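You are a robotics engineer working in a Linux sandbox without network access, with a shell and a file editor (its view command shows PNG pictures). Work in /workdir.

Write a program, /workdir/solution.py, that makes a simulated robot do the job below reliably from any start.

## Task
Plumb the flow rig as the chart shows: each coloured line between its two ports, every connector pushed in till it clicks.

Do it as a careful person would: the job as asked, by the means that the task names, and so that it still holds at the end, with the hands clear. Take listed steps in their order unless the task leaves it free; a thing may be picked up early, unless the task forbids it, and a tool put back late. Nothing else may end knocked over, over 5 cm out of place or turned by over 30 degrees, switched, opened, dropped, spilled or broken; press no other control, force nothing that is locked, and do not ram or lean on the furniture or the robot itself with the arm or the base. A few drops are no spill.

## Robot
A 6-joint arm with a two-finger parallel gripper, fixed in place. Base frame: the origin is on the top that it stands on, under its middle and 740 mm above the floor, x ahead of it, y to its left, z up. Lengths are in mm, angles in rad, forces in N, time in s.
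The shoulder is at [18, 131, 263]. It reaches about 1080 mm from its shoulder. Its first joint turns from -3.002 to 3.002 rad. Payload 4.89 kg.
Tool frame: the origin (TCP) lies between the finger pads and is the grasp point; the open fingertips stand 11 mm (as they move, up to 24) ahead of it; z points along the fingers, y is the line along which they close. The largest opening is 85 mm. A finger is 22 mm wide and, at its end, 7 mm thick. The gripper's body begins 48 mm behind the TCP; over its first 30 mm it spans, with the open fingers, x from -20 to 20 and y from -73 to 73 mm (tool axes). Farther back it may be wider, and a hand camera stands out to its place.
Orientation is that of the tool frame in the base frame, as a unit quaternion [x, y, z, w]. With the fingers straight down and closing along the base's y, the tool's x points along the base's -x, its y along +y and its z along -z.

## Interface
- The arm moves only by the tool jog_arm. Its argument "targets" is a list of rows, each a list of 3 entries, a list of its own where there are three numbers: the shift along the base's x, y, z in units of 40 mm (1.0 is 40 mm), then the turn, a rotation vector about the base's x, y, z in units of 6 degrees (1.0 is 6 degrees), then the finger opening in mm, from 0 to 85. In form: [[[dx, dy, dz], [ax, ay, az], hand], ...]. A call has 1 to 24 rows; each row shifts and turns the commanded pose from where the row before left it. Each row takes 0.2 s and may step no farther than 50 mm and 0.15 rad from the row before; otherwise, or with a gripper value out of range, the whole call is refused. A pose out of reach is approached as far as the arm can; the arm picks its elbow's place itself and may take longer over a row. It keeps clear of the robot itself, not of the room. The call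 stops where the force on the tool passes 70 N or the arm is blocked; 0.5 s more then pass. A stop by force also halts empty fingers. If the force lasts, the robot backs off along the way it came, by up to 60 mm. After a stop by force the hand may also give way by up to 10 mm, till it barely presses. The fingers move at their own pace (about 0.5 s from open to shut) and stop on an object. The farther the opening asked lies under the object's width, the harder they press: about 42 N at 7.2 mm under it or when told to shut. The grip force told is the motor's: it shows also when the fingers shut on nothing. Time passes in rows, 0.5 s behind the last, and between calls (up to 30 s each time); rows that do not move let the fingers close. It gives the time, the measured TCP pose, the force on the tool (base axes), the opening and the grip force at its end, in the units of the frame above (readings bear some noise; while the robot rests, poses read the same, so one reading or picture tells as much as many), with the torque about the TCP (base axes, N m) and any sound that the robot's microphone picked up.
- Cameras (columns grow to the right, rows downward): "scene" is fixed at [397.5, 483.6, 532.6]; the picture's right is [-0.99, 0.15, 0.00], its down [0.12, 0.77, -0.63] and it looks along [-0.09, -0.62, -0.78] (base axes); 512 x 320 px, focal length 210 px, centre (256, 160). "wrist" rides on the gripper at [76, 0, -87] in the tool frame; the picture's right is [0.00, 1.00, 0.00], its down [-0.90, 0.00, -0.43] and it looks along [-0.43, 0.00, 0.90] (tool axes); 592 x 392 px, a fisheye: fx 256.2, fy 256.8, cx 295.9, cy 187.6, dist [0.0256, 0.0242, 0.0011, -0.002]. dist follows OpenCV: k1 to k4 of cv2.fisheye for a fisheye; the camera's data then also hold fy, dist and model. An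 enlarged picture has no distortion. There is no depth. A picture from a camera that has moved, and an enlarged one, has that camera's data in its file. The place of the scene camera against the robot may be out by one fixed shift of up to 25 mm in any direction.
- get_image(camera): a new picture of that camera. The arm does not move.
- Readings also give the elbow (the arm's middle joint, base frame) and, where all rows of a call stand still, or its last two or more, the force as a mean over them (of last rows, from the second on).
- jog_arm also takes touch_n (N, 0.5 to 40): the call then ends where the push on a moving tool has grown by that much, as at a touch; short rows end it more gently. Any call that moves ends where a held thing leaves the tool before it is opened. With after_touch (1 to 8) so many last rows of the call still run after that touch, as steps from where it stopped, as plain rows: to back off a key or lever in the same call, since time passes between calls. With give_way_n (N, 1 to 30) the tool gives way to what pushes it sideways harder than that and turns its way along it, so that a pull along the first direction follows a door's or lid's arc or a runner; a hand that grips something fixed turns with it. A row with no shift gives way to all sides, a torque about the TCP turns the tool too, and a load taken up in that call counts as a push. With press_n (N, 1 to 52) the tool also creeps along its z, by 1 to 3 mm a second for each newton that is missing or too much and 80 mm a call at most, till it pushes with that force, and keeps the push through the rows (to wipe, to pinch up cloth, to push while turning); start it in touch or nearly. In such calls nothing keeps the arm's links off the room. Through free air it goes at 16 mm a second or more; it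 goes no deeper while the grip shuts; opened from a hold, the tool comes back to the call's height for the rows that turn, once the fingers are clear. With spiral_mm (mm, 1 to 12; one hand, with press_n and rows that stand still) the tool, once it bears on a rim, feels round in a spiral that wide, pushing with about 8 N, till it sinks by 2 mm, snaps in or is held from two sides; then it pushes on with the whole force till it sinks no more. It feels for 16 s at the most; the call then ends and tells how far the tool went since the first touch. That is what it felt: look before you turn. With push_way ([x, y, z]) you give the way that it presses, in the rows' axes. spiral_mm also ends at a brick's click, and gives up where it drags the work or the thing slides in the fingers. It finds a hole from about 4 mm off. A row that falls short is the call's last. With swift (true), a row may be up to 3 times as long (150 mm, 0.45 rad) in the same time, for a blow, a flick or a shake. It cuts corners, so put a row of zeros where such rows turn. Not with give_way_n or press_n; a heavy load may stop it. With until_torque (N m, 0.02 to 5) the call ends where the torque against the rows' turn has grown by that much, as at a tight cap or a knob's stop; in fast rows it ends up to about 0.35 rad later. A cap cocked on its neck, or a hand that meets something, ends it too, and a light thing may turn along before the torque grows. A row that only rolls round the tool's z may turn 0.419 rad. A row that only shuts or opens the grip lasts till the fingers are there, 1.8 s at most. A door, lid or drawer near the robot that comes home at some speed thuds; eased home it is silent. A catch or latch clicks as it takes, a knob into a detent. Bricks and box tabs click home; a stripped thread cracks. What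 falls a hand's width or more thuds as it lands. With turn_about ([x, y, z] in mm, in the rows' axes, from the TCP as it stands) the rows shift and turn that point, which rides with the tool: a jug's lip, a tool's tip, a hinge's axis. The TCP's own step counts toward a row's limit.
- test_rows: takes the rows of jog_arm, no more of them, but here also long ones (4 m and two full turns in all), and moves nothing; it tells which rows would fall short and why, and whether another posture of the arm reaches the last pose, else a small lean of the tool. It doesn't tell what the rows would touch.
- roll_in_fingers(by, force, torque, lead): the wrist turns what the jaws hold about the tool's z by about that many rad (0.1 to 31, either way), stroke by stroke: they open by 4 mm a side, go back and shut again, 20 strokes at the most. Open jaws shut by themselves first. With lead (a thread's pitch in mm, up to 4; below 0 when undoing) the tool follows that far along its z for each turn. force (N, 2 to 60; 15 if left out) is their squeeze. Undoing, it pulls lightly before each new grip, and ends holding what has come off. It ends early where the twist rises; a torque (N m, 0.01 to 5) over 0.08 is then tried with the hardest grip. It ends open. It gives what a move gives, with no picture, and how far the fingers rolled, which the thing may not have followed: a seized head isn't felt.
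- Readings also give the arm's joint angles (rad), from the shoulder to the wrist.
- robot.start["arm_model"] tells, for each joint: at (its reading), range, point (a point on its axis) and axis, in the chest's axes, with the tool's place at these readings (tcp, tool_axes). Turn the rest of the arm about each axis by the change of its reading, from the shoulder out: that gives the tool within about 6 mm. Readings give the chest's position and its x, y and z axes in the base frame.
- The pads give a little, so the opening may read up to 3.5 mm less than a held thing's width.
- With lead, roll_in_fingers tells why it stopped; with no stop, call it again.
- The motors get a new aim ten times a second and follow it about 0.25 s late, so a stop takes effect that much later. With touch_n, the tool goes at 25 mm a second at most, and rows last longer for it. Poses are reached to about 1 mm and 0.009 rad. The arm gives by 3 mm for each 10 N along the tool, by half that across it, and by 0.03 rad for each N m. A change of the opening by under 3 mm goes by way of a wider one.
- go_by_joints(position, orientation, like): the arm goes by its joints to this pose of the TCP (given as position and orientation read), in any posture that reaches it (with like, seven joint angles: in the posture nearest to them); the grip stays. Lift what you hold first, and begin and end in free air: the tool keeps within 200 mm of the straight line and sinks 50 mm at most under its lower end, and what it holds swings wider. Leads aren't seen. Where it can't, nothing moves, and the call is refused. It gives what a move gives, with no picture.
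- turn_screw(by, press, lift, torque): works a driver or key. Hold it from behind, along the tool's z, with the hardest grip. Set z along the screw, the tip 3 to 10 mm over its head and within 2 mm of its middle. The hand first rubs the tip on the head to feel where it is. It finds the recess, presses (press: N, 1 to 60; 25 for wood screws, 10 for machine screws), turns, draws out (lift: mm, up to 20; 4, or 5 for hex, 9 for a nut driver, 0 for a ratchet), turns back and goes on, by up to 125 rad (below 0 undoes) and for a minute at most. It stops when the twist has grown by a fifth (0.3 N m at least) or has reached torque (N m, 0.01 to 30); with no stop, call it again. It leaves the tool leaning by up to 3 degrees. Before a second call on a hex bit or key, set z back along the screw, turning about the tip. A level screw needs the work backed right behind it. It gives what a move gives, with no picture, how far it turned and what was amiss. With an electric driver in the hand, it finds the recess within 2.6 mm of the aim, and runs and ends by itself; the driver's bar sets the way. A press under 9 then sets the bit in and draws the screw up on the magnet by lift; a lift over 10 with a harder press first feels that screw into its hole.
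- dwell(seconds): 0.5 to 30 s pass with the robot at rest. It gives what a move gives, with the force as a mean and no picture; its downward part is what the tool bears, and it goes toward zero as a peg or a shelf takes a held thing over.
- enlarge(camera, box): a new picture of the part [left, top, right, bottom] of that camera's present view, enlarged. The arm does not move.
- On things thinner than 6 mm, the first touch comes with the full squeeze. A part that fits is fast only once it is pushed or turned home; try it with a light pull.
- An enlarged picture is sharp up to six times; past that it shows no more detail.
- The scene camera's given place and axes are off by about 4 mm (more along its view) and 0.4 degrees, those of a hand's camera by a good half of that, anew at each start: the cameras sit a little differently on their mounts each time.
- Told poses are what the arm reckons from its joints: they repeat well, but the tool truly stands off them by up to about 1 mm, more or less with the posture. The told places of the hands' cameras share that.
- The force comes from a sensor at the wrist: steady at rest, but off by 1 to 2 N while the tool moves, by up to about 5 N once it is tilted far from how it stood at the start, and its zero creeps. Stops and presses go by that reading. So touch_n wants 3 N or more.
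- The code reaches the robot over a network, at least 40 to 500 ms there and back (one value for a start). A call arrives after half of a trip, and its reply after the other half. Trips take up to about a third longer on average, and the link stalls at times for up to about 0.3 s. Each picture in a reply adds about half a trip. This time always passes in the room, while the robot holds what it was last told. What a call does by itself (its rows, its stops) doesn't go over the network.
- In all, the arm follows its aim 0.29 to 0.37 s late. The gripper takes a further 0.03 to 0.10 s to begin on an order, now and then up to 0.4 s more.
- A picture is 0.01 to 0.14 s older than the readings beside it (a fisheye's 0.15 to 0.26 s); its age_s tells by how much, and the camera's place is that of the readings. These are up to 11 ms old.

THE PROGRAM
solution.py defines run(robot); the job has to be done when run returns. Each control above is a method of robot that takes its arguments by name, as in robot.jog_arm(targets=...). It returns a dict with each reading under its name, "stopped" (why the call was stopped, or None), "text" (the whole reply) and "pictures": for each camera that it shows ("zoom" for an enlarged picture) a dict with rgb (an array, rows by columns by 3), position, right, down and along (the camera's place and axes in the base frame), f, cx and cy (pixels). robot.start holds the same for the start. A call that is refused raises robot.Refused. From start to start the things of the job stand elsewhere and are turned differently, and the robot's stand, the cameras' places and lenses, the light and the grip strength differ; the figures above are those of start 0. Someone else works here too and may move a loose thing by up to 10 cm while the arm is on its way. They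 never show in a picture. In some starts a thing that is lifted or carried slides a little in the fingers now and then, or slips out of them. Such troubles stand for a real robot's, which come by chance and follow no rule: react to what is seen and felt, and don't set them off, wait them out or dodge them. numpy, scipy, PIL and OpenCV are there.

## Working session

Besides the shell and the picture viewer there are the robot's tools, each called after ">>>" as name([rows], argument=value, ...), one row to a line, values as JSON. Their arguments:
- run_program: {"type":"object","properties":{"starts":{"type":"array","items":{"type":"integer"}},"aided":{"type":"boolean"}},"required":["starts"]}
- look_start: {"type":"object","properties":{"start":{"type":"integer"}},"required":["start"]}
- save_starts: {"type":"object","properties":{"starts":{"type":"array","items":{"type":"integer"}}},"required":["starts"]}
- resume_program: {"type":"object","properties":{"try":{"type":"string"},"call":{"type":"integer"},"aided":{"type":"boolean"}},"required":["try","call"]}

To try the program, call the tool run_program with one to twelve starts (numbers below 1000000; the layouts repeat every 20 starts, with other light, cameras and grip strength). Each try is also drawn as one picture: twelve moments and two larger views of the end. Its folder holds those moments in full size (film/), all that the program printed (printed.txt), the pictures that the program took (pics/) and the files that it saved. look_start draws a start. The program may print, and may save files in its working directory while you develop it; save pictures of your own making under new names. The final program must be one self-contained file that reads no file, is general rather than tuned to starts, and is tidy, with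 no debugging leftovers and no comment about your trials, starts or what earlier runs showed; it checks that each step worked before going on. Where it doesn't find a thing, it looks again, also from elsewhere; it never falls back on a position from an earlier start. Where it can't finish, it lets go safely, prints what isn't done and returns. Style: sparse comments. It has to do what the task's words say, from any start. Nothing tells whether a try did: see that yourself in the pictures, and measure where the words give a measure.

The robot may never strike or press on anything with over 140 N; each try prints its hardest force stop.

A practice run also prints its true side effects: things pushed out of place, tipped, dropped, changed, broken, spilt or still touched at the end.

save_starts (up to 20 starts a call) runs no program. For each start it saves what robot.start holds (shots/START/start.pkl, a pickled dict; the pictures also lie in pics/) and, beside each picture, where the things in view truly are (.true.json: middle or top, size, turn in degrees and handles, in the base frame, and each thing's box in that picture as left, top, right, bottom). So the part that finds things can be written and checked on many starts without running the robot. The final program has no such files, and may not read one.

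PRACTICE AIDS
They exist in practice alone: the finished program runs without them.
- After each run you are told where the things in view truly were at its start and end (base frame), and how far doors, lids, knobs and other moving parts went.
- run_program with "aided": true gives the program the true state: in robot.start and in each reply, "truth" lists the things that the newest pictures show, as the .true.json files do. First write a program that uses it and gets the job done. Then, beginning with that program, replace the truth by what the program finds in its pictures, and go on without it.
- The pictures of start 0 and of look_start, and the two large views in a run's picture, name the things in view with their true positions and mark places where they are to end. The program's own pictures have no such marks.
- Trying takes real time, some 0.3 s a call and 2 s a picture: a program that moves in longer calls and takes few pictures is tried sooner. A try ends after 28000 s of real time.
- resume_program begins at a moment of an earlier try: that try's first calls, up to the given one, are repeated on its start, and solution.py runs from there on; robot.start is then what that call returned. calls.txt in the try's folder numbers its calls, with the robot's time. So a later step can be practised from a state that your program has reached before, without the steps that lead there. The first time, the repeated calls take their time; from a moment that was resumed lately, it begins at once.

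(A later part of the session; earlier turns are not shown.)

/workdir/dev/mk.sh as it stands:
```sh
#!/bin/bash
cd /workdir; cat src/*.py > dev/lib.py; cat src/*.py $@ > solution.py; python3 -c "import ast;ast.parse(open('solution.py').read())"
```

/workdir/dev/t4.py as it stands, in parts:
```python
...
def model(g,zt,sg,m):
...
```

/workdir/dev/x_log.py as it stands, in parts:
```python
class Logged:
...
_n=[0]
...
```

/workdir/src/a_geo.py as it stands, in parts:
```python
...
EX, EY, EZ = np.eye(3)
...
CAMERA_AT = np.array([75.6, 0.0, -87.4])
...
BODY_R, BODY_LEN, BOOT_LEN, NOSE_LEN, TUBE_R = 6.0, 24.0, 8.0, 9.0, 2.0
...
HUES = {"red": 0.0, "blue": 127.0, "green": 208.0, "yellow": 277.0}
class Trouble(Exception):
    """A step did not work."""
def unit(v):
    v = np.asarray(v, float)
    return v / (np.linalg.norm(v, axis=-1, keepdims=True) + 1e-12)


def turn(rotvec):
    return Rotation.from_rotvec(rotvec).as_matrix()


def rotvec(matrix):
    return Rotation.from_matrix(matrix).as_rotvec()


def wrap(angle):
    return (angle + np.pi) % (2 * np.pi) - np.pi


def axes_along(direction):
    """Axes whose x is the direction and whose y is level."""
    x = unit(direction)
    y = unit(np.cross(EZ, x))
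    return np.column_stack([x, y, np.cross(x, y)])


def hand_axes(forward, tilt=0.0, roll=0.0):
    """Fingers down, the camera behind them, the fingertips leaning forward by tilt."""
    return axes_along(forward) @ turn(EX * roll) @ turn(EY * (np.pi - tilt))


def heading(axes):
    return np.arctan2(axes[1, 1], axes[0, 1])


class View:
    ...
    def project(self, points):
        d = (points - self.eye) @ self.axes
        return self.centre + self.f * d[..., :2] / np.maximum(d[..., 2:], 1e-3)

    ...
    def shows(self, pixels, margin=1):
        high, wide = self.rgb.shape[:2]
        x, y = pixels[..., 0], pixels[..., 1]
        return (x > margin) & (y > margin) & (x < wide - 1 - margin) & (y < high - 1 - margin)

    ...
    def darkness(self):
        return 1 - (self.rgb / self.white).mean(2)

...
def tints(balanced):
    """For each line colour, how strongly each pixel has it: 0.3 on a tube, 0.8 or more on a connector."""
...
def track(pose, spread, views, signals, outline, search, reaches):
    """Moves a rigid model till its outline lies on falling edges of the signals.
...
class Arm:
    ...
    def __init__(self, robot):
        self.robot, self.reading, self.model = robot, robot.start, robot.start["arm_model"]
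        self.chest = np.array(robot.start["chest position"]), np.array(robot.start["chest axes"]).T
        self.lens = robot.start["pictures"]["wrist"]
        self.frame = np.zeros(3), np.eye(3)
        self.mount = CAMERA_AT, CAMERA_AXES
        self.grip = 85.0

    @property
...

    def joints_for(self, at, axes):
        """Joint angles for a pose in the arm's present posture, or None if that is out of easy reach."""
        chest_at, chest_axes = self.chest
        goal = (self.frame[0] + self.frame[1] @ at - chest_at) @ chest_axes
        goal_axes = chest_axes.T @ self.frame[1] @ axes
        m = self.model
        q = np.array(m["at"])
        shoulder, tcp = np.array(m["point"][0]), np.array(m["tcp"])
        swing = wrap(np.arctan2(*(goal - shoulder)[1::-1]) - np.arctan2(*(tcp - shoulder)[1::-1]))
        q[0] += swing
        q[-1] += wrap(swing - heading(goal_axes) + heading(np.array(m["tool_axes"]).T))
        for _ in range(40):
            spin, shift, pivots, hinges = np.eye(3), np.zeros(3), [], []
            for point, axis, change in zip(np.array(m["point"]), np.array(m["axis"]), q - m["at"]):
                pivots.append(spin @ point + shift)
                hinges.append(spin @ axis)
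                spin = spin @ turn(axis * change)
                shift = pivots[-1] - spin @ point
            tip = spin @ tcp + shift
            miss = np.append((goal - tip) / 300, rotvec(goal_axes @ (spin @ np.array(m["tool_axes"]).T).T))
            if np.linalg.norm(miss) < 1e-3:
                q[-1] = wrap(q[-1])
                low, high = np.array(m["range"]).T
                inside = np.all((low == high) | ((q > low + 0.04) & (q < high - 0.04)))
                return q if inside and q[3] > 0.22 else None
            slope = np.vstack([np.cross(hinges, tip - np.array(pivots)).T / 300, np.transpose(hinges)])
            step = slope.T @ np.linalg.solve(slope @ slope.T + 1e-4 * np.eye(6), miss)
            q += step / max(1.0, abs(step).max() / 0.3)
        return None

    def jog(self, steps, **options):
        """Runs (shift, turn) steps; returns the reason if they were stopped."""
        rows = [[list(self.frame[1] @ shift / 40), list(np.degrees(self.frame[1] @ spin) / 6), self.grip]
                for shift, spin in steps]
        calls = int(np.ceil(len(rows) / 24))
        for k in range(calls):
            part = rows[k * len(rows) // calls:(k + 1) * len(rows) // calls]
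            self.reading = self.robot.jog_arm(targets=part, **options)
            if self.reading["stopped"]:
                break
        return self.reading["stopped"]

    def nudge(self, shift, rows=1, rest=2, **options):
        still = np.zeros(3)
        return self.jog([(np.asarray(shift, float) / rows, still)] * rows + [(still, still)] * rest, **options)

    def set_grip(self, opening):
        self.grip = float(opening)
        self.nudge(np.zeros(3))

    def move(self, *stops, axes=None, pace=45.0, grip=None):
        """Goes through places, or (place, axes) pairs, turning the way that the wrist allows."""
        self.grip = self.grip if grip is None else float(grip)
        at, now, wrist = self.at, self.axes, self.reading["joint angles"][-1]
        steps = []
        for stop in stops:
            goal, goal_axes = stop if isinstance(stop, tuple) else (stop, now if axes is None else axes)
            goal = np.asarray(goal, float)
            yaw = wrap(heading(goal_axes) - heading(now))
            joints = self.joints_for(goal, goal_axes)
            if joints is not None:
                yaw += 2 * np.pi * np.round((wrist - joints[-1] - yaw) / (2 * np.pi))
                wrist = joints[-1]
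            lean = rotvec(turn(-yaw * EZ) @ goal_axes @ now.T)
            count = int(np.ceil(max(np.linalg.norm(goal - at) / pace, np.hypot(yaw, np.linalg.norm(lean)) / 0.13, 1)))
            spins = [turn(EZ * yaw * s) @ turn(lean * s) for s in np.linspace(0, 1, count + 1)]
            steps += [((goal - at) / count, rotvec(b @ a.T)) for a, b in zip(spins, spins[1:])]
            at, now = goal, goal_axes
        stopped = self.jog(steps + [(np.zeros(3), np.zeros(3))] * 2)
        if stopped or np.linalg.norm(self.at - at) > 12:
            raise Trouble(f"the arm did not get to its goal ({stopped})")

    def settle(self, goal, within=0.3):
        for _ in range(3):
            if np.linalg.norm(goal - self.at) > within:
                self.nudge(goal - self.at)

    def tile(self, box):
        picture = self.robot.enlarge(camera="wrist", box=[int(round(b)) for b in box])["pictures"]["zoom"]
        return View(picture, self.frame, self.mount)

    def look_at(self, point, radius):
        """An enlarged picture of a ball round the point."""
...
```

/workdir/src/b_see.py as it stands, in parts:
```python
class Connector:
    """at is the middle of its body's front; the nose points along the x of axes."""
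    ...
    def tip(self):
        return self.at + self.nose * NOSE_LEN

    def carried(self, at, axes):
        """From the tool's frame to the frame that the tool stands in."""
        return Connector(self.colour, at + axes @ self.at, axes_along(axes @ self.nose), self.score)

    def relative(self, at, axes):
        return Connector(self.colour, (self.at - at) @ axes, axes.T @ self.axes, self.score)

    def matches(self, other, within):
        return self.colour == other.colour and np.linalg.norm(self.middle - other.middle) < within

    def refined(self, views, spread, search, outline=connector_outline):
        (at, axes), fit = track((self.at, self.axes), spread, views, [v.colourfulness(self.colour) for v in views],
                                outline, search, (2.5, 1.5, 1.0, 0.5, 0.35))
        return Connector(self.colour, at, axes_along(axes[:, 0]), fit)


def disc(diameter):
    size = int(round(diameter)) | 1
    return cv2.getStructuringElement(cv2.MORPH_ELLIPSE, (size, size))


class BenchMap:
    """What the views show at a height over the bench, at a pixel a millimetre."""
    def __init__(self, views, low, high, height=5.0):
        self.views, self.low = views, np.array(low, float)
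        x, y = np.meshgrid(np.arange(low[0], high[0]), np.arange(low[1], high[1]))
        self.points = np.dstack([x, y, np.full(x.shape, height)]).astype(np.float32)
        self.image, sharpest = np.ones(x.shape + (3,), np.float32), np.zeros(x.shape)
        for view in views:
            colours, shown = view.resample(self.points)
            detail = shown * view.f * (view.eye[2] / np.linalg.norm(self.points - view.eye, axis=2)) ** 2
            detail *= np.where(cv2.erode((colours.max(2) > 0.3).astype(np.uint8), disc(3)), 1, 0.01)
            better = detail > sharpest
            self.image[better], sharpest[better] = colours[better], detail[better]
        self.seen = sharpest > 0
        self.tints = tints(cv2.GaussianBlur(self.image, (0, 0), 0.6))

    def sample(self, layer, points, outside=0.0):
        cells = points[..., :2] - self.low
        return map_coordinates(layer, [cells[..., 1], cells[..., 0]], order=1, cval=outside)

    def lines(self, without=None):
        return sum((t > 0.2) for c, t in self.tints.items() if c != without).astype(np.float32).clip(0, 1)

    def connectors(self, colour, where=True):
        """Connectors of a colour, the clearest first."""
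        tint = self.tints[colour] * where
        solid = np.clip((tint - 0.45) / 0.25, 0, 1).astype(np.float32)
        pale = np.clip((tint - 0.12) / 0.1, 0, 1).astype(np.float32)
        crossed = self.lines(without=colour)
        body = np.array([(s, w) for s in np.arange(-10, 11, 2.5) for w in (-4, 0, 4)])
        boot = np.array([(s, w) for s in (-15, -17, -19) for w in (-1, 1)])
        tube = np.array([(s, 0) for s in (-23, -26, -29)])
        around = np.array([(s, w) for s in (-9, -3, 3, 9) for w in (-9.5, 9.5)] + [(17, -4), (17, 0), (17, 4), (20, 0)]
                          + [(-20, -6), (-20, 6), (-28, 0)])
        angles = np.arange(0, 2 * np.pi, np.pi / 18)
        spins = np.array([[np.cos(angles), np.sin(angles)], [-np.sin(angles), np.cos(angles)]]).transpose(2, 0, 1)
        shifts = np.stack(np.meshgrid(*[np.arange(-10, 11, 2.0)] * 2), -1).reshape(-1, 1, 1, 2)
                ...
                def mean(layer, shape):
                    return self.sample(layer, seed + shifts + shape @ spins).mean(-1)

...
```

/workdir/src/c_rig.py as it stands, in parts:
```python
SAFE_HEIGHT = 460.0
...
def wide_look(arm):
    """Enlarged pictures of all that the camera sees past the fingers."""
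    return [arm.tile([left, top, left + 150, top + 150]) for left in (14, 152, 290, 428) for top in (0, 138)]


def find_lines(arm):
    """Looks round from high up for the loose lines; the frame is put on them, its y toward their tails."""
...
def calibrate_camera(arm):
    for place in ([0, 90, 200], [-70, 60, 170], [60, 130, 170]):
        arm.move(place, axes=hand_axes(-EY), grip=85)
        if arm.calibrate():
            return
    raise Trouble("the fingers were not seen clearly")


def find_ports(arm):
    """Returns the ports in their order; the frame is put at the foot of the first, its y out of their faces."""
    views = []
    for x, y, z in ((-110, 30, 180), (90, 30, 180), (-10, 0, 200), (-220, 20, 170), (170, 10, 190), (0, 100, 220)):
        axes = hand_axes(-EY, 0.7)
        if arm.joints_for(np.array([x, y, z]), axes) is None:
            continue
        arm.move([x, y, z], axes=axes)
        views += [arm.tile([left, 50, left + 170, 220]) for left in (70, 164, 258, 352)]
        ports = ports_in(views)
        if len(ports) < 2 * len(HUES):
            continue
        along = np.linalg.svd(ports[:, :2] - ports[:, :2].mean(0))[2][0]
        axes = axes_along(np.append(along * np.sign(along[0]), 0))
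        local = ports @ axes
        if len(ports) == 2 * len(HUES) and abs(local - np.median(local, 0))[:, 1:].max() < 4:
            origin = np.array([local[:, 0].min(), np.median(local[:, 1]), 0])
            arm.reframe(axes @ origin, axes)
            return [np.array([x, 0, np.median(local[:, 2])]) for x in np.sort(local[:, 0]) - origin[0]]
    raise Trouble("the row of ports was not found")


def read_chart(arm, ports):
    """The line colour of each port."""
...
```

View /workdir/dev/a.png

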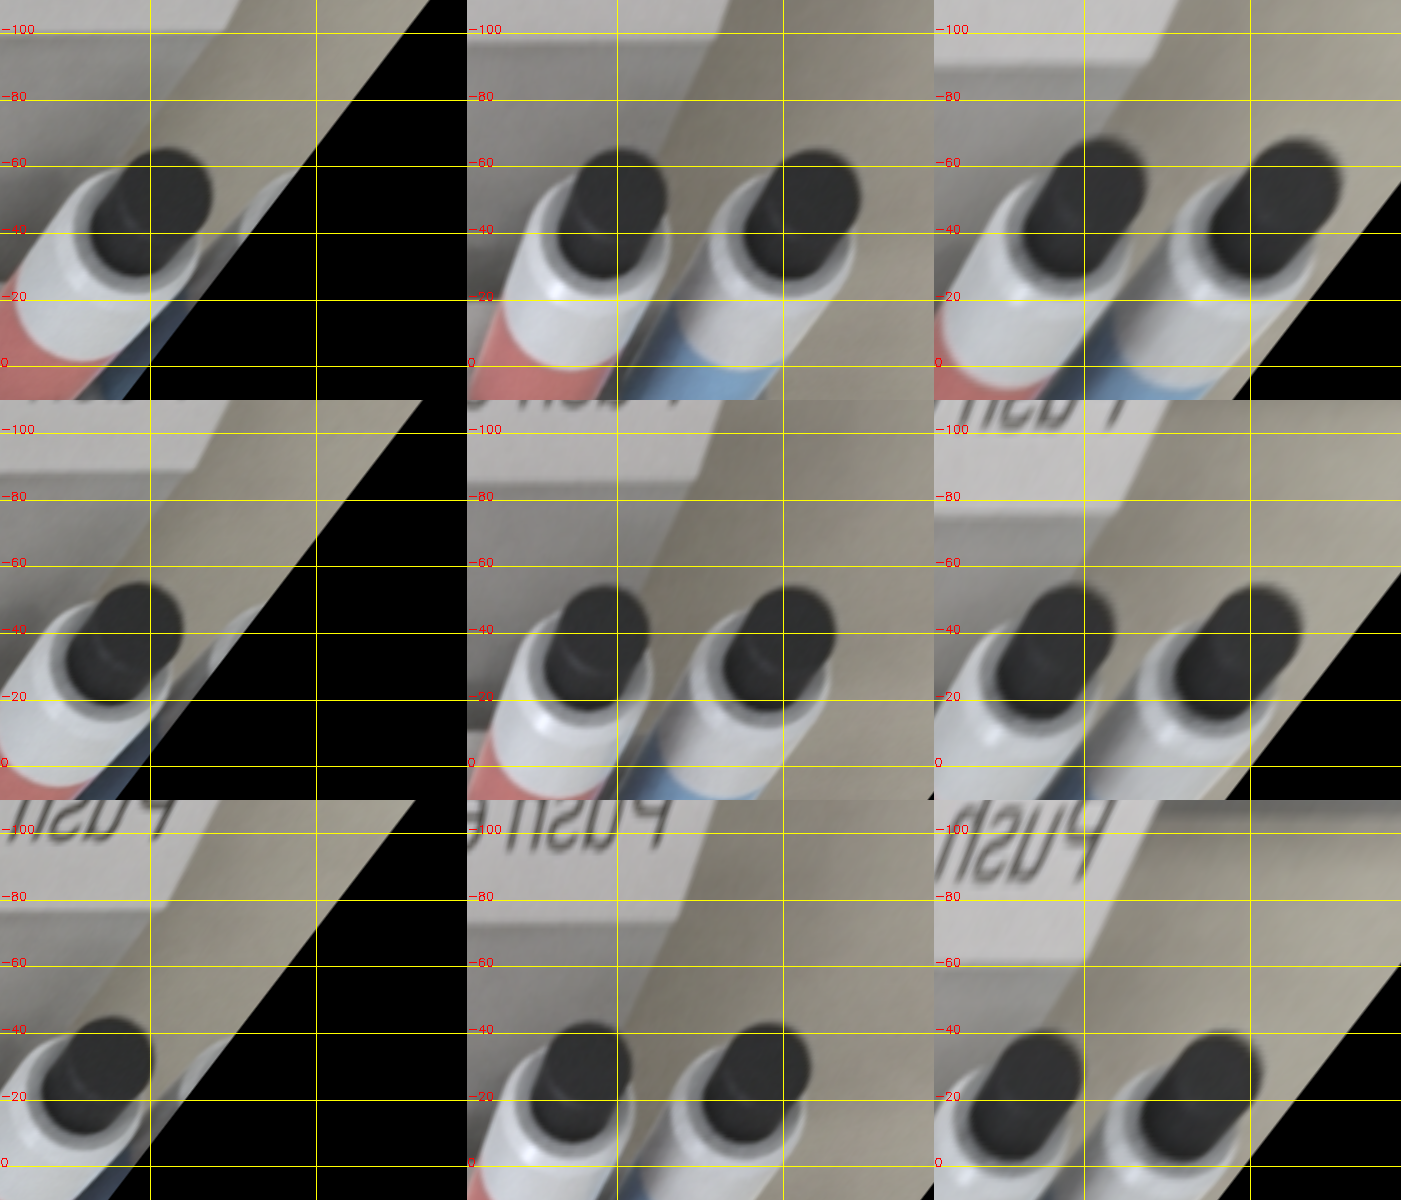

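```bash
cd /workdir; python3 - <<'E'
s=open('src/a_geo.py').read()
s=s.replace('''    def joints_for(self, at, axes):
        """Joint angles for a pose in the arm's present posture, or None if that is out of easy reach."""''','''    def joints_for(self, at, axes):
        """Joint angles for a pose in the arm's present posture, or None if it has none."""''')
s=s.replace('''                q[-1] = wrap(q[-1])
                low, high = np.array(m["range"]).T
                inside = np.all((low == high) | ((q > low + 0.04) & (q < high - 0.04)))
                return q if inside and q[3] > 0.22 else None
''','''                q[-1] = wrap(q[-1])
                return q
''')
s=s.replace('''    def jog(self, steps''','''    def reaches(self, at, axes, elbow=(0.2, 2.74)):
        """Whether a pose keeps the joints off their ends, and the elbow off the mast behind the base."""
        q = self.joints_for(np.asarray(at, float), axes)
        if q is None:
            return False
        low, high = np.array(self.model["range"]).T
        inside = np.all((low == high) | ((q > low + 0.05) & (q < high - 0.05)))
        return inside and elbow[0] < q[3] < elbow[1] and q[1] > -0.24

    def jog(self, steps''')
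s=s.replace('''            self.reading = self.robot.jog_arm(targets=part, **options)
''','''            self.reading = self.robot.jog_arm(targets=part, **options)
            self.heard += str(self.reading.get("heard", "")) + " "
''')
s=s.replace("        self.grip = 85.0\n","        self.grip, self.heard = 85.0, \"\"\n")
s=s.replace("axes=None, pace=45.0, grip=None):","axes=None, pace=45.0, grip=None, **options):")
s=s.replace("stopped = self.jog(steps + [(np.zeros(3), np.zeros(3))] * 2)","stopped = self.jog(steps + [(np.zeros(3), np.zeros(3))] * 2, **options)")
s=s.replace("                self.nudge(goal - self.at)\n","                self.nudge(0.7 * (goal - self.at))\n").replace("def settle(self, goal, within=0.3)","def settle(self, goal, within=0.6)")
open('src/a_geo.py','w').write(s)

s=open('src/b_see.py').read()
s=s.replace("return Connector(self.colour, at + axes @ self.at, axes_along(axes @ self.nose), self.score)","return Connector(self.colour, at + axes @ self.at, axes @ self.axes, self.score)")
s=s.replace("return Connector(self.colour, at, axes_along(axes[:, 0]), fit)","return Connector(self.colour, at, axes, fit)")
s=s.replace('''        self.tints = tints(cv2.GaussianBlur(self.image, (0, 0), 0.6))
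''','''        self.tints = tints(cv2.GaussianBlur(self.image, (0, 0), 0.6))
        self.lines = {c: (t > 0.2).astype(np.float32) for c, t in self.tints.items()}
        self.others = {c: sum(m for o, m in self.lines.items() if o != c) for c in HUES}
        self.bodies = cv2.morphologyEx((sum(self.tints.values()) > 0.5).astype(np.float32), cv2.MORPH_OPEN, disc(7))
''')
a=s.index('    def lines(self'); b=s.index('    def connectors(')
s=s[:a]+'''    def covered(self, layer, at, way, along, across):
        """How many mm2 of a layer lie in two strips, one on either side of a line through at."""
        s, w = np.meshgrid(np.arange(*along), np.arange(*across) + 0.5)
        axes = axes_along(way * [1, 1, 0])
        return sum(self.sample(layer, at + np.dstack([s, side * w, 0 * s]) @ axes.T).sum() for side in (-1, 1))

    def follow(self, colour, at, way):
        """Points 4 mm apart along a tube."""
        tube = np.maximum(np.clip(self.tints[colour] / 0.3, 0, 1), 0.5 * self.others[colour]).astype(np.float32)
        tube = cv2.GaussianBlur(tube, (0, 0), 1.2)
        bends, angle, path = np.linspace(-0.5, 0.5, 21), np.arctan2(way[1], way[0]), [at * [1, 1, 0] + EZ * TUBE_R]
        for _ in range(110):
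            ways = np.column_stack([np.cos(angle + bends), np.sin(angle + bends), 0 * bends])
            ahead = self.sample(tube, path[-1] + ways[:, None] * np.array([3, 6, 9, 12])[:, None]).mean(1)
            k = (ahead - 0.2 * bends ** 2).argmax()
            if ahead[k] < 0.2:
                break
            angle += bends[k]
            path.append(path[-1] + 4 * ways[k])
        return np.array(path)

'''+s[b:]
s=s.replace("crossed = self.lines(without=colour)","crossed = self.others[colour]")
s=s.replace("def connectors(self, colour, where=True):","def connectors(self, colour):").replace("tint = self.tints[colour] * where","tint = self.tints[colour]")
s=s.replace("        self.seen = sharpest > 0\n","")
open('src/b_see.py','w').write(s)

s=open('src/c_rig.py').read()
s=s.replace("if arm.joints_for(np.array([x, y, z]), axes) is None:","if not arm.reaches([x, y, z], axes):")
open('src/c_rig.py','w').write(s)
E
cat > src/d_hand.py <<'E'


class Rig:
    """The ports in their order, the colour that each takes, and those that are plugged."""

    def __init__(self, ports, colours):
        self.ports, self.colours, self.plugged = ports, colours, set()
        self.awkward = []

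    def ports_of(self, colour):
        return [k for k, c in enumerate(self.colours) if c == colour]

    def open_ports(self, colour):
        return [k for k in self.ports_of(colour) if k not in self.plugged]

    def zone(self, colour):
        """The stretch of the bench that a line hangs over once it is plugged."""
        left, right = self.ports_of(colour)
        return self.ports[left][0] - 35, self.ports[right][0] + 35

    def seated(self, k):
        return Connector(self.colours[k], self.ports[k], axes_along(-EY))

    def obstacles(self):
        """Points on the modules, on the bottles that stand on them and below each plugged connector."""
        profile = [(0, z) for z in range(0, 95, 10)] + [(-20, z) for z in range(90, 150, 10)]
        profile += [(y, 162) for y in range(-26, -70, -10)]
        points = [(x, y, z) for x in np.arange(self.ports[0][0] - 40, self.ports[-1][0] + 45, 8) for y, z in profile]
        points += [(self.ports[k][0] + x, y, z) for k in self.plugged
                   for x in (-6, 6) for y in range(0, 48, 8) for z in range(0, 55, 10)]
        return np.array(points)


# The lean of the fingers keeps the hand off the bottles; the body's front stands out past them.
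HOLD_TILT = np.radians(13)
HOLD_AT = np.array([18.6, 0.0, -19.9])
OPENING = 19.0
TRAVEL_HEIGHT = 115.0
BENCH_DEPTH = 310.0

# The hand with its fingers at OPENING, as boxes in the tool frame: x from, x to, half width, z from, z to.
HAND_BOXES = np.array([(-11, 11, 17, 0, 24), (-15, 15, 24, -12, 18), (-15, 15, 42, -35, -12), (-20, 20, 56, -55, -35),
                       (-20, 20, 72, -100, -55), (-40, 40, 40, -230, -100), (-58, -33, 16, -126, -82),
                       (40, 104, 17, -130, -84)], float)


def hand_fits(arm, rig, at, axes):
    x, y, z = ((rig.obstacles() - at) @ axes).T[:, :, None]
    x0, x1, half, z0, z1 = HAND_BOXES.T
    hits = (x > x0 - 3) & (x < x1 + 3) & (abs(y) < half + 3) & (z > z0 - 3) & (z < z1 + 3)
    return not hits.any() and arm.reaches(at, axes) and arm.reaches([*at[:2], TRAVEL_HEIGHT], axes)


def grip_pose(connector, backward=False, yaw=0.0, roll=0.0):
    """Where the hand stands to take a lying connector; backward, the camera is on the side of its nose."""
    way = turn(EZ * yaw) @ connector.nose * (-1 if backward else 1)
    frame = axes_along(way) @ turn(EX * roll)
    at = connector.middle + frame @ (EX * BODY_LEN / 2 - HOLD_AT) + EZ * 12 * abs(roll)
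    return at, hand_axes(way, HOLD_TILT, roll)


def grip_style(arm, rig, connector, backward):
    """The plainest (backward, yaw, roll) with which the hand gets at the connector, or None."""
    for yaw, roll in ((0, 0), (0.15, 0), (-0.15, 0), (0, 0.1), (0, -0.1), (0, 0.2), (0, -0.2)):
        if hand_fits(arm, rig, *grip_pose(connector, backward, yaw, roll)):
            return backward, yaw, roll
    return None


def fingers_fit(bench, colour, at, way, half_width):
    """Whether nothing lies on this piece of a line, or beside it where the fingers come down."""
    reach = OPENING / 2
    litter = (bench.covered(bench.lines[colour], at, way, (-12, 13), (half_width + 3, reach + 8))
              + bench.covered(bench.others[colour], at, way, (-12, 13), (0, reach + 8))
              + bench.covered(bench.bodies, at, way, (-12, 13), (reach + 8, reach + 13)))
    return litter < 14


def travel(arm, at, axes, **options):
    """Goes up, over and down to a pose."""
    height = max(TRAVEL_HEIGHT, at[2])
    start = np.array([*arm.at[:2], np.clip(arm.at[2], TRAVEL_HEIGHT, TRAVEL_HEIGHT + 30)])
    over = np.array([*at[:2], min(height, TRAVEL_HEIGHT + 30)])
    if min(arm.at[2], height) > TRAVEL_HEIGHT + 30:
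        arm.move(at, axes=axes, **options)
    else:
        arm.move((start, arm.axes), (over, axes), (at, axes), **options)


def lower_to(arm, at, axes):
    """Lowers the hand the last stretch, feeling for what may be in its way."""
    arm.move(at + EZ * 18, axes=axes, pace=20)
    arm.move(at + EZ * 1.5, axes=axes, pace=2.5, touch_n=9)
    arm.settle(at)


def look_closely(arm, rig, connector, style):
    """The connector as two near views show it, and a map of what lies round it."""
    at, axes = grip_pose(connector, *style)
    spots = [at + axes @ [0, side, 0] + EZ * 70 for side in (28, -28, 0)]
    views = []
    for spot in [s for s in spots if arm.reaches(s, axes)][:2]:
        if views:
            arm.move(spot, axes=axes)
        else:
            travel(arm, spot, axes, grip=50 if spot[1] < 75 else 85)
        views.append(arm.look_at(connector.middle, 52))
    middle = connector.middle[:2]
    bench = BenchMap(views, middle - 60, middle + 60)
    near = [c for c in bench.connectors(connector.colour) if c.matches(connector, 22)]
    if not near:
        raise Trouble("the connector is no longer where it was seen")
    found = min(near, key=lambda c: np.linalg.norm(c.middle - connector.middle))
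    found = found.refined(views, [3, 3, 4, 0.001, 0.15, 0.15], 5)
    if found.score < 0.5 or not 3 < found.middle[2] < 30:
        rig.awkward.append(connector)
        raise Trouble("the connector was not seen clearly")
    return found, BenchMap(views, middle - 60, middle + 60, found.middle[2])


def held_as_seen(view, held, spread, search=4):
    return held.carried(*view.tool).refined([view], spread, search, held_outline).relative(*view.tool)


def holding(arm):
    return arm.grip == 0 and abs(arm.gap - 2 * BODY_R) < 2


def pick(arm, rig, connector, backward=False):
    """Takes a connector off the bench; returns how it sits in the hand."""
    seen, bench = look_closely(arm, rig, connector, grip_style(arm, rig, connector, backward))
    style = grip_style(arm, rig, seen, backward)
    if style is None or not fingers_fit(bench, seen.colour, seen.middle, seen.nose, BODY_R):
        rig.awkward.append(connector)
        raise Trouble("there is no room for the fingers")
    at, axes = grip_pose(seen, *style)
    arm.move(at + EZ * 45, axes=axes, grip=OPENING)
    lower_to(arm, at, axes)
    arm.set_grip(0)
    if not holding(arm):
        rig.awkward.append(connector)
        raise Trouble("the fingers did not close on the connector")
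    held = Connector(seen.colour, turn(EY * (np.pi - HOLD_TILT)).T @ HOLD_AT, turn(EY * (np.pi - HOLD_TILT)).T)
    if backward:
        return Connector(seen.colour, held.at - held.nose * BODY_LEN, held.axes @ turn(EZ * np.pi))
    held.at = held.at + held.axes[:, 2] * ((seen.at - arm.at) @ arm.axes - held.at) @ held.axes[:, 2]
    return held_as_seen(arm.look_at(seen.middle, 30), held, [3, 1, 0.01, 0.001, 0.05, 0.005])


def let_go(arm):
    arm.set_grip(OPENING + 3)
    arm.move(arm.at + EZ * 35, pace=15)


def put_down(arm, at, axes):
    travel(arm, at + EZ * 30, axes, pace=30)
    arm.move(at + EZ * 10, axes=axes, pace=10)
    arm.nudge(at + EZ * 0.5 - arm.at, rows=5, touch_n=6)
    let_go(arm)


def port_axes(arm, port, held):
    """The hand's axes that point the held connector into a port, rolled so that the arm works at ease."""
    nose = held.nose
    tilt = np.clip(np.arctan2(nose[2], -nose[0]), HOLD_TILT - 0.04, HOLD_TILT + 0.3)
    for elbow in ((0.55, 2.66), (0.2, 2.76)):
        for roll in (0, -0.1, 0.1, -0.2, 0.2, -0.3, 0.3):
            axes = hand_axes(-EY, tilt, roll)
            if all(arm.reaches(port + shift - axes @ held.tip, axes, elbow) for shift in ([0, -15, 0], [0, 45, 45])):
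                return axes
    raise Trouble("the port is out of reach")


def feel_port(arm, port, held, axes):
    """Touches the panel just under the hole, which fixes the depth; a picture then shows hole and connector."""
    up = np.cross(axes[:, 1], EY)
    under = port - 6 * up - axes @ held.tip
    arm.move(under + 18 * EY, axes=axes, pace=15)
    held = held_as_seen(arm.look_at(port + 25 * EY, 36), held, [4, 1, 0.3, 0.001, 0.1, 0.005], 6)
    arm.move(port - 6 * up - axes @ held.tip + 7 * EY, axes=axes, pace=6, touch_n=5)
    touched = arm.nudge(-14 * EY, rows=24, rest=0, touch_n=3.5)
    if not touched or not holding(arm):
        raise Trouble("the connector did not touch the panel")
    view = arm.look_at(port + 18 * EY, 32)
    (hole, _), fit = track((port, np.column_stack([np.cross(EY, up), EY, up])), [3, 0.01, 3, 0.001, 0.001, 0.001],
                           [view], [view.darkness()], port_outline, 4, (1, 0.6, 0.4, 0.3))
    seen = held.carried(*view.tool)
    seen.at = seen.at - EY * seen.tip[1]
    seen = seen.refined([view], [0.01, 1, 4, 0.001, 0.1, 0.005], 5, held_outline)
    goal = arm.at + hole - seen.tip
    arm.nudge(4 * EY, rest=0)
    return (hole, goal) if min(fit, seen.score) > 0.6 else None, seen.relative(*view.tool)


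def push_home(arm, goal):
    """Pushes the connector in from goal, where its tip is at the mouth of the hole; returns how deep it got."""
    arm.move(goal + 11 * EY, pace=8)
    for out in (6, 3, 1):
        arm.nudge((goal + out * EY - arm.at) * [0.6, 1, 0.6], rows=2)
    free = arm.force
    arm.nudge(-4.5 * EY, rows=4)
    if (goal - arm.at)[1] > 1.2:
        arm.nudge(-10.5 * EY, rows=10, touch_n=18)
    depth = (goal - arm.at)[1]
    arm.nudge(EY * np.clip((arm.force - free)[1] - 2, 0, 30) / 3.6)
    return depth


def plug(arm, rig, held, k):
    """Carries the held connector to its port and pushes it in till it clicks."""
    port = rig.ports[k]
    axes = port_axes(arm, port, held)
    travel(arm, np.array([port[0], 95, TRAVEL_HEIGHT]), axes, pace=30)
    for _ in range(5):
        if not holding(arm):
            raise Trouble("the connector slipped out")
        aim, held = feel_port(arm, port, held, axes)
        axes = port_axes(arm, port, held)
        if (axes @ held.nose)[1] > -0.99:
            raise Trouble("the connector has turned in the fingers")
        if aim is None or (arm.axes @ held.nose)[1] > -0.9985 and np.linalg.norm(rotvec(axes.T @ arm.axes)) > 0.03:
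            continue
        rig.ports[k], goal = aim
        arm.heard = ""
        depth = push_home(arm, goal)
        if depth > 3:
            clicked = "snap" in arm.heard
            rig.plugged.add(k)
            let_go(arm)
            if not clicked or depth < NOSE_LEN - 1.5:
                check_plug(arm, rig, k)
            return
        arm.move(goal + 8 * EY, pace=4)
    raise Trouble("the connector did not go in")


def check_plug(arm, rig, k):
    """Looks whether the connector sits flush in its port and pushes it home if not; True if it needed nothing."""
    flush = rig.seated(k)
    held = flush.relative(*grip_pose(flush))
    axes = port_axes(arm, rig.ports[k], held)
    at = flush.at - axes @ held.at
    for attempt in range(3):
        travel(arm, at + [0, 28, 45], axes, grip=50)
        seen = flush.refined([arm.look_at(flush.middle, 36)], [6, 1.5, 0.3, 0.001, 0.05, 0.05], 6)
        gap = seen.at[1]
        if seen.score < 0.5 or gap > NOSE_LEN + 1:
            break
        if gap < 2:
            return attempt == 0
        arm.move(at + [0, gap + 2, 45], grip=OPENING)
        lower_to(arm, at + EY * (gap + 2), axes)
        arm.set_grip(0)
        if holding(arm):
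            arm.nudge(-EY * (gap + 5), rows=12, touch_n=20)
            arm.nudge(3 * EY)
        let_go(arm)
    rig.plugged.discard(k)
    return False
E
cat > src/e_job.py <<'E'


LANE = 42.0


def map_bench(arm, rig, wide=False):
    """A map of the bench in front of the rig, from nearly straight above."""
    left, right = rig.ports[0][0], rig.ports[-1][0]
    places = np.linspace(left + 10, right - 45, 4)
    axes, views = hand_axes(-EY, -0.2), []
    for x in places[::1 if arm.at[0] < places.mean() else -1]:
        inward = np.sign(places.mean() - x)
        spots = [np.array([x + inward * step, 95 + step * (inward > 0), 250]) for step in range(0, 150, 20)]
        spot = next((s for s in spots if arm.reaches(s, axes)), None)
        if spot is not None:
            travel(arm, spot, axes, grip=85)
            views += wide_look(arm) if wide else [arm.tile([166, 0, 426, 260])]
    margin = 350 if wide else 190
    return BenchMap(views, (left - margin, -60 if wide else 0), (right + margin, 380))


def loose_connectors(rig, bench):
    loose = []
    for colour in HUES:
        ghosts = [view.eye + (rig.seated(k).middle - view.eye) * (view.eye[2] - BODY_R) / (view.eye[2] - rig.ports[k][2])
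                  for k in rig.ports_of(colour) if k in rig.plugged for view in bench.views]
        found = [c for c in bench.connectors(colour) if all(np.linalg.norm(c.middle - g) > 14 for g in ghosts)
                 and (c.middle[1] > 4 or not rig.ports[0][0] - 90 < c.middle[0] < rig.ports[-1][0] + 90)]
        for coarse in found[:len(rig.open_ports(colour))]:
            view = min(bench.views, key=lambda v: np.linalg.norm(v.eye - coarse.at) - 1e3 * v.shows(v.project(coarse.at)))
            fine = coarse.refined([view], [3, 3, 0.01, 0.001, 0.001, 0.15], 0)
            loose.append(fine if fine.score > 0.6 else coarse)
    return loose


def next_line(rig, loose):
    """A line that is begun, or else the one whose zone is freest; the end zone is kept for parking till last."""
    todo = sorted((c for c in HUES if rig.open_ports(c)), key=rig.zone)
    begun = [c for c in todo if len(rig.open_ports(c)) == 1]

    def clutter(colour):
        low, high = rig.zone(colour)
        return sum(max(0, min(c.middle[0] - low, high - c.middle[0])) for c in loose if c.colour not in (colour, todo[0]))

    return begun[0] if begun else min(todo[1:] or todo, key=clutter)


def lane_outside(zones, x, side):
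    for low, high in sorted(zones, reverse=side < 0):
        if low < x < high:
            x = high if side > 0 else low
    return x


def clearing_move(rig, loose, colour):
    """The next (connector, lane, side) that shifts other lines out of a line's zone, keeping their order."""
    zones = [rig.zone(c) for c in HUES if c == colour or len(rig.open_ports(c)) < 2]
    low, high = rig.zone(colour)
    for side, edge, far_edge in ((-1, low, high), (1, high, low)):
        row = [c for c in loose if c.colour != colour and c.middle[1] < 230 and side * (c.middle[0] - far_edge) > 0
               and (np.sign(sum(rig.zone(c.colour)) - low - high) == side or side * (c.middle[0] - edge) > 0)]
        move, lane = None, edge
        for c in sorted(row, key=lambda c: side * c.middle[0]):
            if side * (c.middle[0] - lane) > -8:
                break
            lane = lane_outside(zones, lane, side)
            move, lane = (c, lane, side), lane + side * LANE
        if move:
            return move
    return None


def within_line_reach(rig, colour, point):
    return all(np.linalg.norm(point - rig.ports[k]) < 300 for k in rig.ports_of(colour) if k in rig.plugged)


def room_for(rig, bench, spot, leaving):
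    """Whether a connector could lie there and be taken again."""
    others = bench.covered(bench.others[spot.colour], spot.middle, spot.nose, (-24, 22), (0, 21))
    bodies = bench.covered(bench.bodies, spot.middle, spot.nose, (-30, 28), (0, 28))
    own = bench.covered(bench.bodies, leaving.middle, leaving.nose, (-20, 14), (0, 8)) * spot.matches(leaving, 18)
    legs = all(abs(spot.middle[0] - rig.ports[k][0]) > 30 or spot.middle[1] > 140 for k in rig.plugged)
    return (others + bodies - own < 10 and legs and 40 < spot.middle[1] < BENCH_DEPTH - 70
            and within_line_reach(rig, spot.colour, spot.at))


def shift(arm, rig, bench, connector, backward, places):
    """Lays a connector down, pointing at the rig, in the first of the places that has room."""
    for x, y in places:
        for way in (-EY, unit([0.6, -1, 0])):
            spot = Connector(connector.colour, np.array([x, y, BODY_R]) + way * BODY_LEN / 2, axes_along(way))
            pose = grip_pose(spot, backward)
            if (room_for(rig, bench, spot, connector) and hand_fits(arm, rig, *pose)
                    and hand_fits(arm, rig, *grip_pose(spot))):
                pick(arm, rig, connector, backward)
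                put_down(arm, *pose)
                return True
    return False


def draw_out(arm, rig, bench, colour, tube):
    """Pulls a line by its tube, traced from a connector that cannot be taken, till that lies in the open."""
    plans = []
    for i in range(4, min(len(tube) - 3, 50), 2):
        back = unit(tube[i + 2] - tube[i - 2])
        raised = any(np.linalg.norm(tube[i] - rig.ports[k]) < 110 for k in rig.ports_of(colour) if k in rig.plugged)
        if raised or tube[i][1] > BENCH_DEPTH or not fingers_fit(bench, colour, tube[i], back, TUBE_R):
            continue
        trail = 4 * i + BOOT_LEN + BODY_LEN
        for bend in (0, 0.5, -0.5, 1.0, -1.0, 1.5, -1.5):
            for length in (45, 70, 100, 140):
                end = tube[i] + turn(EZ * bend) @ back * length
                way = unit(tube[i] - trail * back - end)
                spot = Connector(colour, end + way * trail + EZ * (BODY_R - TUBE_R), axes_along(way))
                if 45 < end[1] < BENCH_DEPTH - 20 and within_line_reach(rig, colour, end):
                    roomy = room_for(rig, bench, spot, spot)
                    plans.append((trail + 0.5 * length + 25 * abs(bend) + 300 * (not roomy), i, back, end, way))
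    for _, i, back, end, way in sorted(plans, key=lambda p: p[0]):
        for sign in (1, -1):
            at, axes = grip_pose(Connector(colour, tube[i] + EZ * (BODY_R - TUBE_R - 0.4) - back * BODY_LEN / 2,
                                           axes_along(-back)), sign < 0)
            goal, goal_axes = at + end - tube[i], hand_axes(sign * way, HOLD_TILT)
            if hand_fits(arm, rig, at, axes) and hand_fits(arm, rig, goal, goal_axes):
                travel(arm, at + EZ * 45, axes, grip=OPENING)
                lower_to(arm, at, axes)
                arm.set_grip(0)
                if 0.5 < arm.gap < 2 * TUBE_R + 1.5:
                    arm.move(at + EZ * 8, goal + EZ * 8, goal + EZ, axes=goal_axes, pace=10)
                let_go(arm)
                return True
    return False


def can_take(rig, bench, connector):
    failed = sum(connector.matches(a, 8) for a in rig.awkward)
    return not failed and fingers_fit(bench, connector.colour, connector.middle, connector.nose, BODY_R)


def make_takeable(arm, rig, bench, connector):
    """Turns a connector round with a backward grip, or draws it out by its tube."""
    x, y = connector.middle[:2]
    places = sorted(((x + dx, y + dy) for dx in range(-150, 151, 15) for dy in range(-150, 151, 15)),
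                    key=lambda p: np.hypot(p[0] - x, p[1] - y))
    if can_take(rig, bench, connector) and grip_style(arm, rig, connector, True):
        if shift(arm, rig, bench, connector, True, places):
            return True
    tail = connector.at - connector.nose * (BODY_LEN + BOOT_LEN)
    return draw_out(arm, rig, bench, connector.colour, bench.follow(connector.colour, tail, -connector.nose))


def pairings(rig, ends, colour):
    """(connector, port) pairs, first those that leave the line's other end in the open and the line untwisted."""
    def cost(pair):
        connector, k = pair
        port, total = rig.ports[k], 0.0
        for other in (e for e in ends if e is not connector):
            right = np.sign(connector.middle[0] - other.middle[0])
            total += 300 * (abs(other.middle[0] - port[0]) < 35) + max(0, np.linalg.norm(other.at - port) - 300)
            total += 60 * ((k == rig.ports_of(colour)[1]) != (right > 0))
            total += 80 * (right * (port[0] - other.middle[0]) < 0)
        return total

    return sorted(((c, k) for c in ends for k in rig.open_ports(colour)), key=cost)


def work(arm, rig):
    """Does the next thing that brings the job on."""
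    bench = map_bench(arm, rig)
    loose = loose_connectors(rig, bench)
    colour = next_line(rig, loose)
    if not any(c.colour == colour for c in loose):
        bench = map_bench(arm, rig, wide=True)
        loose = loose_connectors(rig, bench)

    def ready(connector):
        return can_take(rig, bench, connector) and grip_style(arm, rig, connector, False)

    move = len(rig.open_ports(colour)) == 2 and clearing_move(rig, loose, colour)
    if move:
        connector, lane, side = move
        places = [(lane + side * step, y) for step in range(4, 70, 12) for y in (75, 95, 55, 115, 135, 155, 175)]
        if can_take(rig, bench, connector):
            for backward in (False, True):
                if grip_style(arm, rig, connector, backward) and shift(arm, rig, bench, connector, backward, places):
                    return
        elif make_takeable(arm, rig, bench, connector):
            return
    ends = [c for c in loose if c.colour == colour]
    for connector, k in pairings(rig, ends, colour):
        if ready(connector):
            return plug(arm, rig, pick(arm, rig, connector), k)
    if any(make_takeable(arm, rig, bench, c) for c in ends):
        return
    raise Trouble(f"no end of the {colour} line can be taken")


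def back_off(arm):
    """Sets down what is held, in front of the rig, and lifts the hand clear."""
    if arm.grip == 0 and arm.gap > 0.5 and arm.at[2] > 40:
        arm.move([arm.at[0], max(arm.at[1], 80), arm.at[2]], pace=15)
        arm.nudge(EZ * (27 - arm.at[2]), rows=24, touch_n=6)
    arm.set_grip(OPENING + 3)
    arm.move([*arm.at[:2], max(arm.at[2], TRAVEL_HEIGHT)], pace=20)


def plumb(arm, rig):
    for _ in range(45):
        try:
            done = len(rig.plugged) == len(rig.ports)
            if done or "pop" in arm.heard:
                arm.heard = ""
                if all([check_plug(arm, rig, k) for k in sorted(rig.plugged)]) and done:
                    return
            else:
                work(arm, rig)
        except Trouble as trouble:
            print("trying again:", trouble)
            back_off(arm)
    raise Trouble("too many steps went wrong")


def run(robot):
    arm, rig = Arm(robot), None
    try:
        find_lines(arm)
        arm.move([0, 90, SAFE_HEIGHT], axes=hand_axes(-EY))
        calibrate_camera(arm)
        ports = find_ports(arm)
        rig = Rig(ports, read_chart(arm, ports))
        plumb(arm, rig)
        travel(arm, np.array([ports[-1][0] / 2, 150, 250]), hand_axes(-EY))
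        print("All lines are plugged as the chart shows.")
    except Trouble as trouble:
        print("Not finished:", trouble)
E
cat > dev/x_dbg.py <<'E'


import time as _time
np.set_printoptions(suppress=True,precision=1,linewidth=200)
_A=[None]
def _d(c): return f"{c.colour[0].upper()}({c.middle[0]:.0f},{c.middle[1]:.0f},{np.degrees(np.arctan2(c.nose[1],c.nose[0])):.0f}d)"
def _say(*a): print(f"[{_A[0].reading['time_s']:.0f}s #{_A[0].robot.n}]",*a,file=_F,flush=True)
_F=open('debug.txt','w')
def _wrap(name,before=None,after=None):
    fn=globals()[name]
    def w(*a,**k):
        if before: before(*a,**k)
        try: r=fn(*a,**k)
        except Trouble as t:
            if name in('work','check_plug'): _say('TROUBLE',t)
            raise
        if after: after(r,*a,**k)
        return r
    globals()[name]=w
_m=[0]
def _loose(r,rig,bench):
    _m[0]+=1
    im=(bench.image[...,::-1]*200).clip(0,255).astype(np.uint8).copy()
    for c in r:
        p=(c.tip[:2]-bench.low);q=(c.tip+c.nose*8)[:2]-bench.low
        cv2.line(im,tuple(p.astype(int).tolist()),tuple(q.astype(int).tolist()),(255,0,255),2)
    cv2.imwrite(f'map{_m[0]:02d}.png',im)
    _say(f'map{_m[0]}',' '.join(_d(c) for c in r))
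_wrap('loose_connectors',after=_loose)
_wrap('work')
def _h(h): 
    R=turn(EY*(np.pi-HOLD_TILT)); return f"{R@h.at-HOLD_AT} pitch {np.degrees(np.arcsin((R@h.nose)[2])):.1f} fit {h.score:.2f}"
_wrap('pick',before=lambda arm,rig,c,b=False:_say('pick',_d(c),'backward' if b else ''),after=lambda r,arm,*a:_say(' held',_h(r),'gap',arm.gap,'t',_n[0]))
_wrap('look_closely',after=lambda r,*a:_say(' close',_d(r[0]),f'z {r[0].middle[2]:.1f} pitch {np.degrees(np.arcsin(r[0].nose[2])):.0f} fit {r[0].score:.2f}',a[3]))
_wrap('put_down',before=lambda arm,at,axes:_say('put_down',at))
_wrap('plug',before=lambda arm,rig,h,k:_say('plug',k))
_wrap('feel_port',after=lambda r,arm,port,*a:_say(' feel',None if r[0] is None else r[0][0]-port,_h(r[1]),'t',_n[0]))
_wrap('push_home',after=lambda r,arm,goal:_say(' depth',round(r,1),arm.heard.split(),arm.at-goal))
_wrap('check_plug',after=lambda r,arm,rig,k:(not r) and _say(' check',k,r,k in rig.plugged,'t',_n[0]))
_wrap('draw_out',after=lambda r,arm,rig,b,c,t:_say('draw_out',c,len(t),r))
_wrap('clearing_move',after=lambda r,*a:r and _say('clear',a[2],_d(r[0]),round(r[1]),r[2]))
_wrap('shift',after=lambda r,*a:r or _say('no shift'))
_wrap('read_chart',after=lambda r,arm,ports:_say('rig',arm.frame[0],round(np.degrees(heading(arm.frame[1]))-90,1),''.join(c[0] for c in r),arm.mount[0]-CAMERA_AT))
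_Arm=Arm
def Arm(robot):
    _A[0]=_Arm(Logged(robot)); return _A[0]
def _end(r,arm,rig):
    b=map_bench(arm,rig); cv2.imwrite('final.png',(b.image[...,::-1]*200).clip(0,255).astype(np.uint8))
    _say('DONE cpu',round(_time.process_time()))
_wrap('plumb',after=_end)
E
dev/mk.sh dev/x_log.py dev/x_dbg.py
```

```text
(no output)
```

>>> run_program(starts=[14])

```text
start 14: the program ran to its end; ended at 843 s after 558 calls; force stops 1, the hardest at 70 N; side effects: none; picture: runs/015_start14/film.png
truly, at the start (base frame, mm): blue line middle [181.0, 549.0, 3.0]; blue luer connector middle [269.0, 498.0, 6.0], turned -132.0 degrees; blue luer connector middle [240.0, 465.0, 6.0], turned -132.0 degrees; red line middle [63.0, 436.0, 3.0]; red luer connector middle [144.0, 373.0, 6.0], turned -140.0 degrees; red luer connector middle [110.0, 344.0, 6.0], turned -140.0 degrees; yellow line middle [305.0, 693.0, 3.0]; yellow luer connector middle [359.0, 605.0, 6.0], turned -161.0 degrees; yellow luer connector middle [317.0, 591.0, 6.0], turned -161.0 degrees; green line middle [112.0, 495.0, 3.0]; green luer connector middle [197.0, 436.0, 6.0], turned -138.0 degrees; green luer connector middle [164.0, 406.0, 6.0], turned -138.0 degrees; plumbing chart middle [512.0, 300.0, 193.0], turned -137.0 degrees
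truly, at the end (base frame, mm): blue line middle [308.0, 609.0, 24.0]; blue luer connector middle [423.0, 595.0, 45.0], turned -135.0 degrees; blue luer connector middle [321.0, 492.0, 45.0], turned -135.0 degrees; red line middle [279.0, 565.0, 28.0]; red luer connector middle [285.0, 457.0, 45.0], turned -136.0 degrees; red luer connector middle [388.0, 560.0, 45.0], turned -135.0 degrees; yellow line middle [146.0, 454.0, 25.0]; yellow luer connector middle [250.0, 422.0, 45.0], turned -134.0 degrees; yellow luer connector middle [183.0, 355.0, 45.0], turned -135.0 degrees; green line middle [53.0, 326.0, 28.0]; green luer connector middle [73.0, 245.0, 45.0], turned -135.0 degrees; plumbing chart middle [512.0, 300.0, 193.0], turned -137.0 degrees
All lines are plugged as the chart shows.
```

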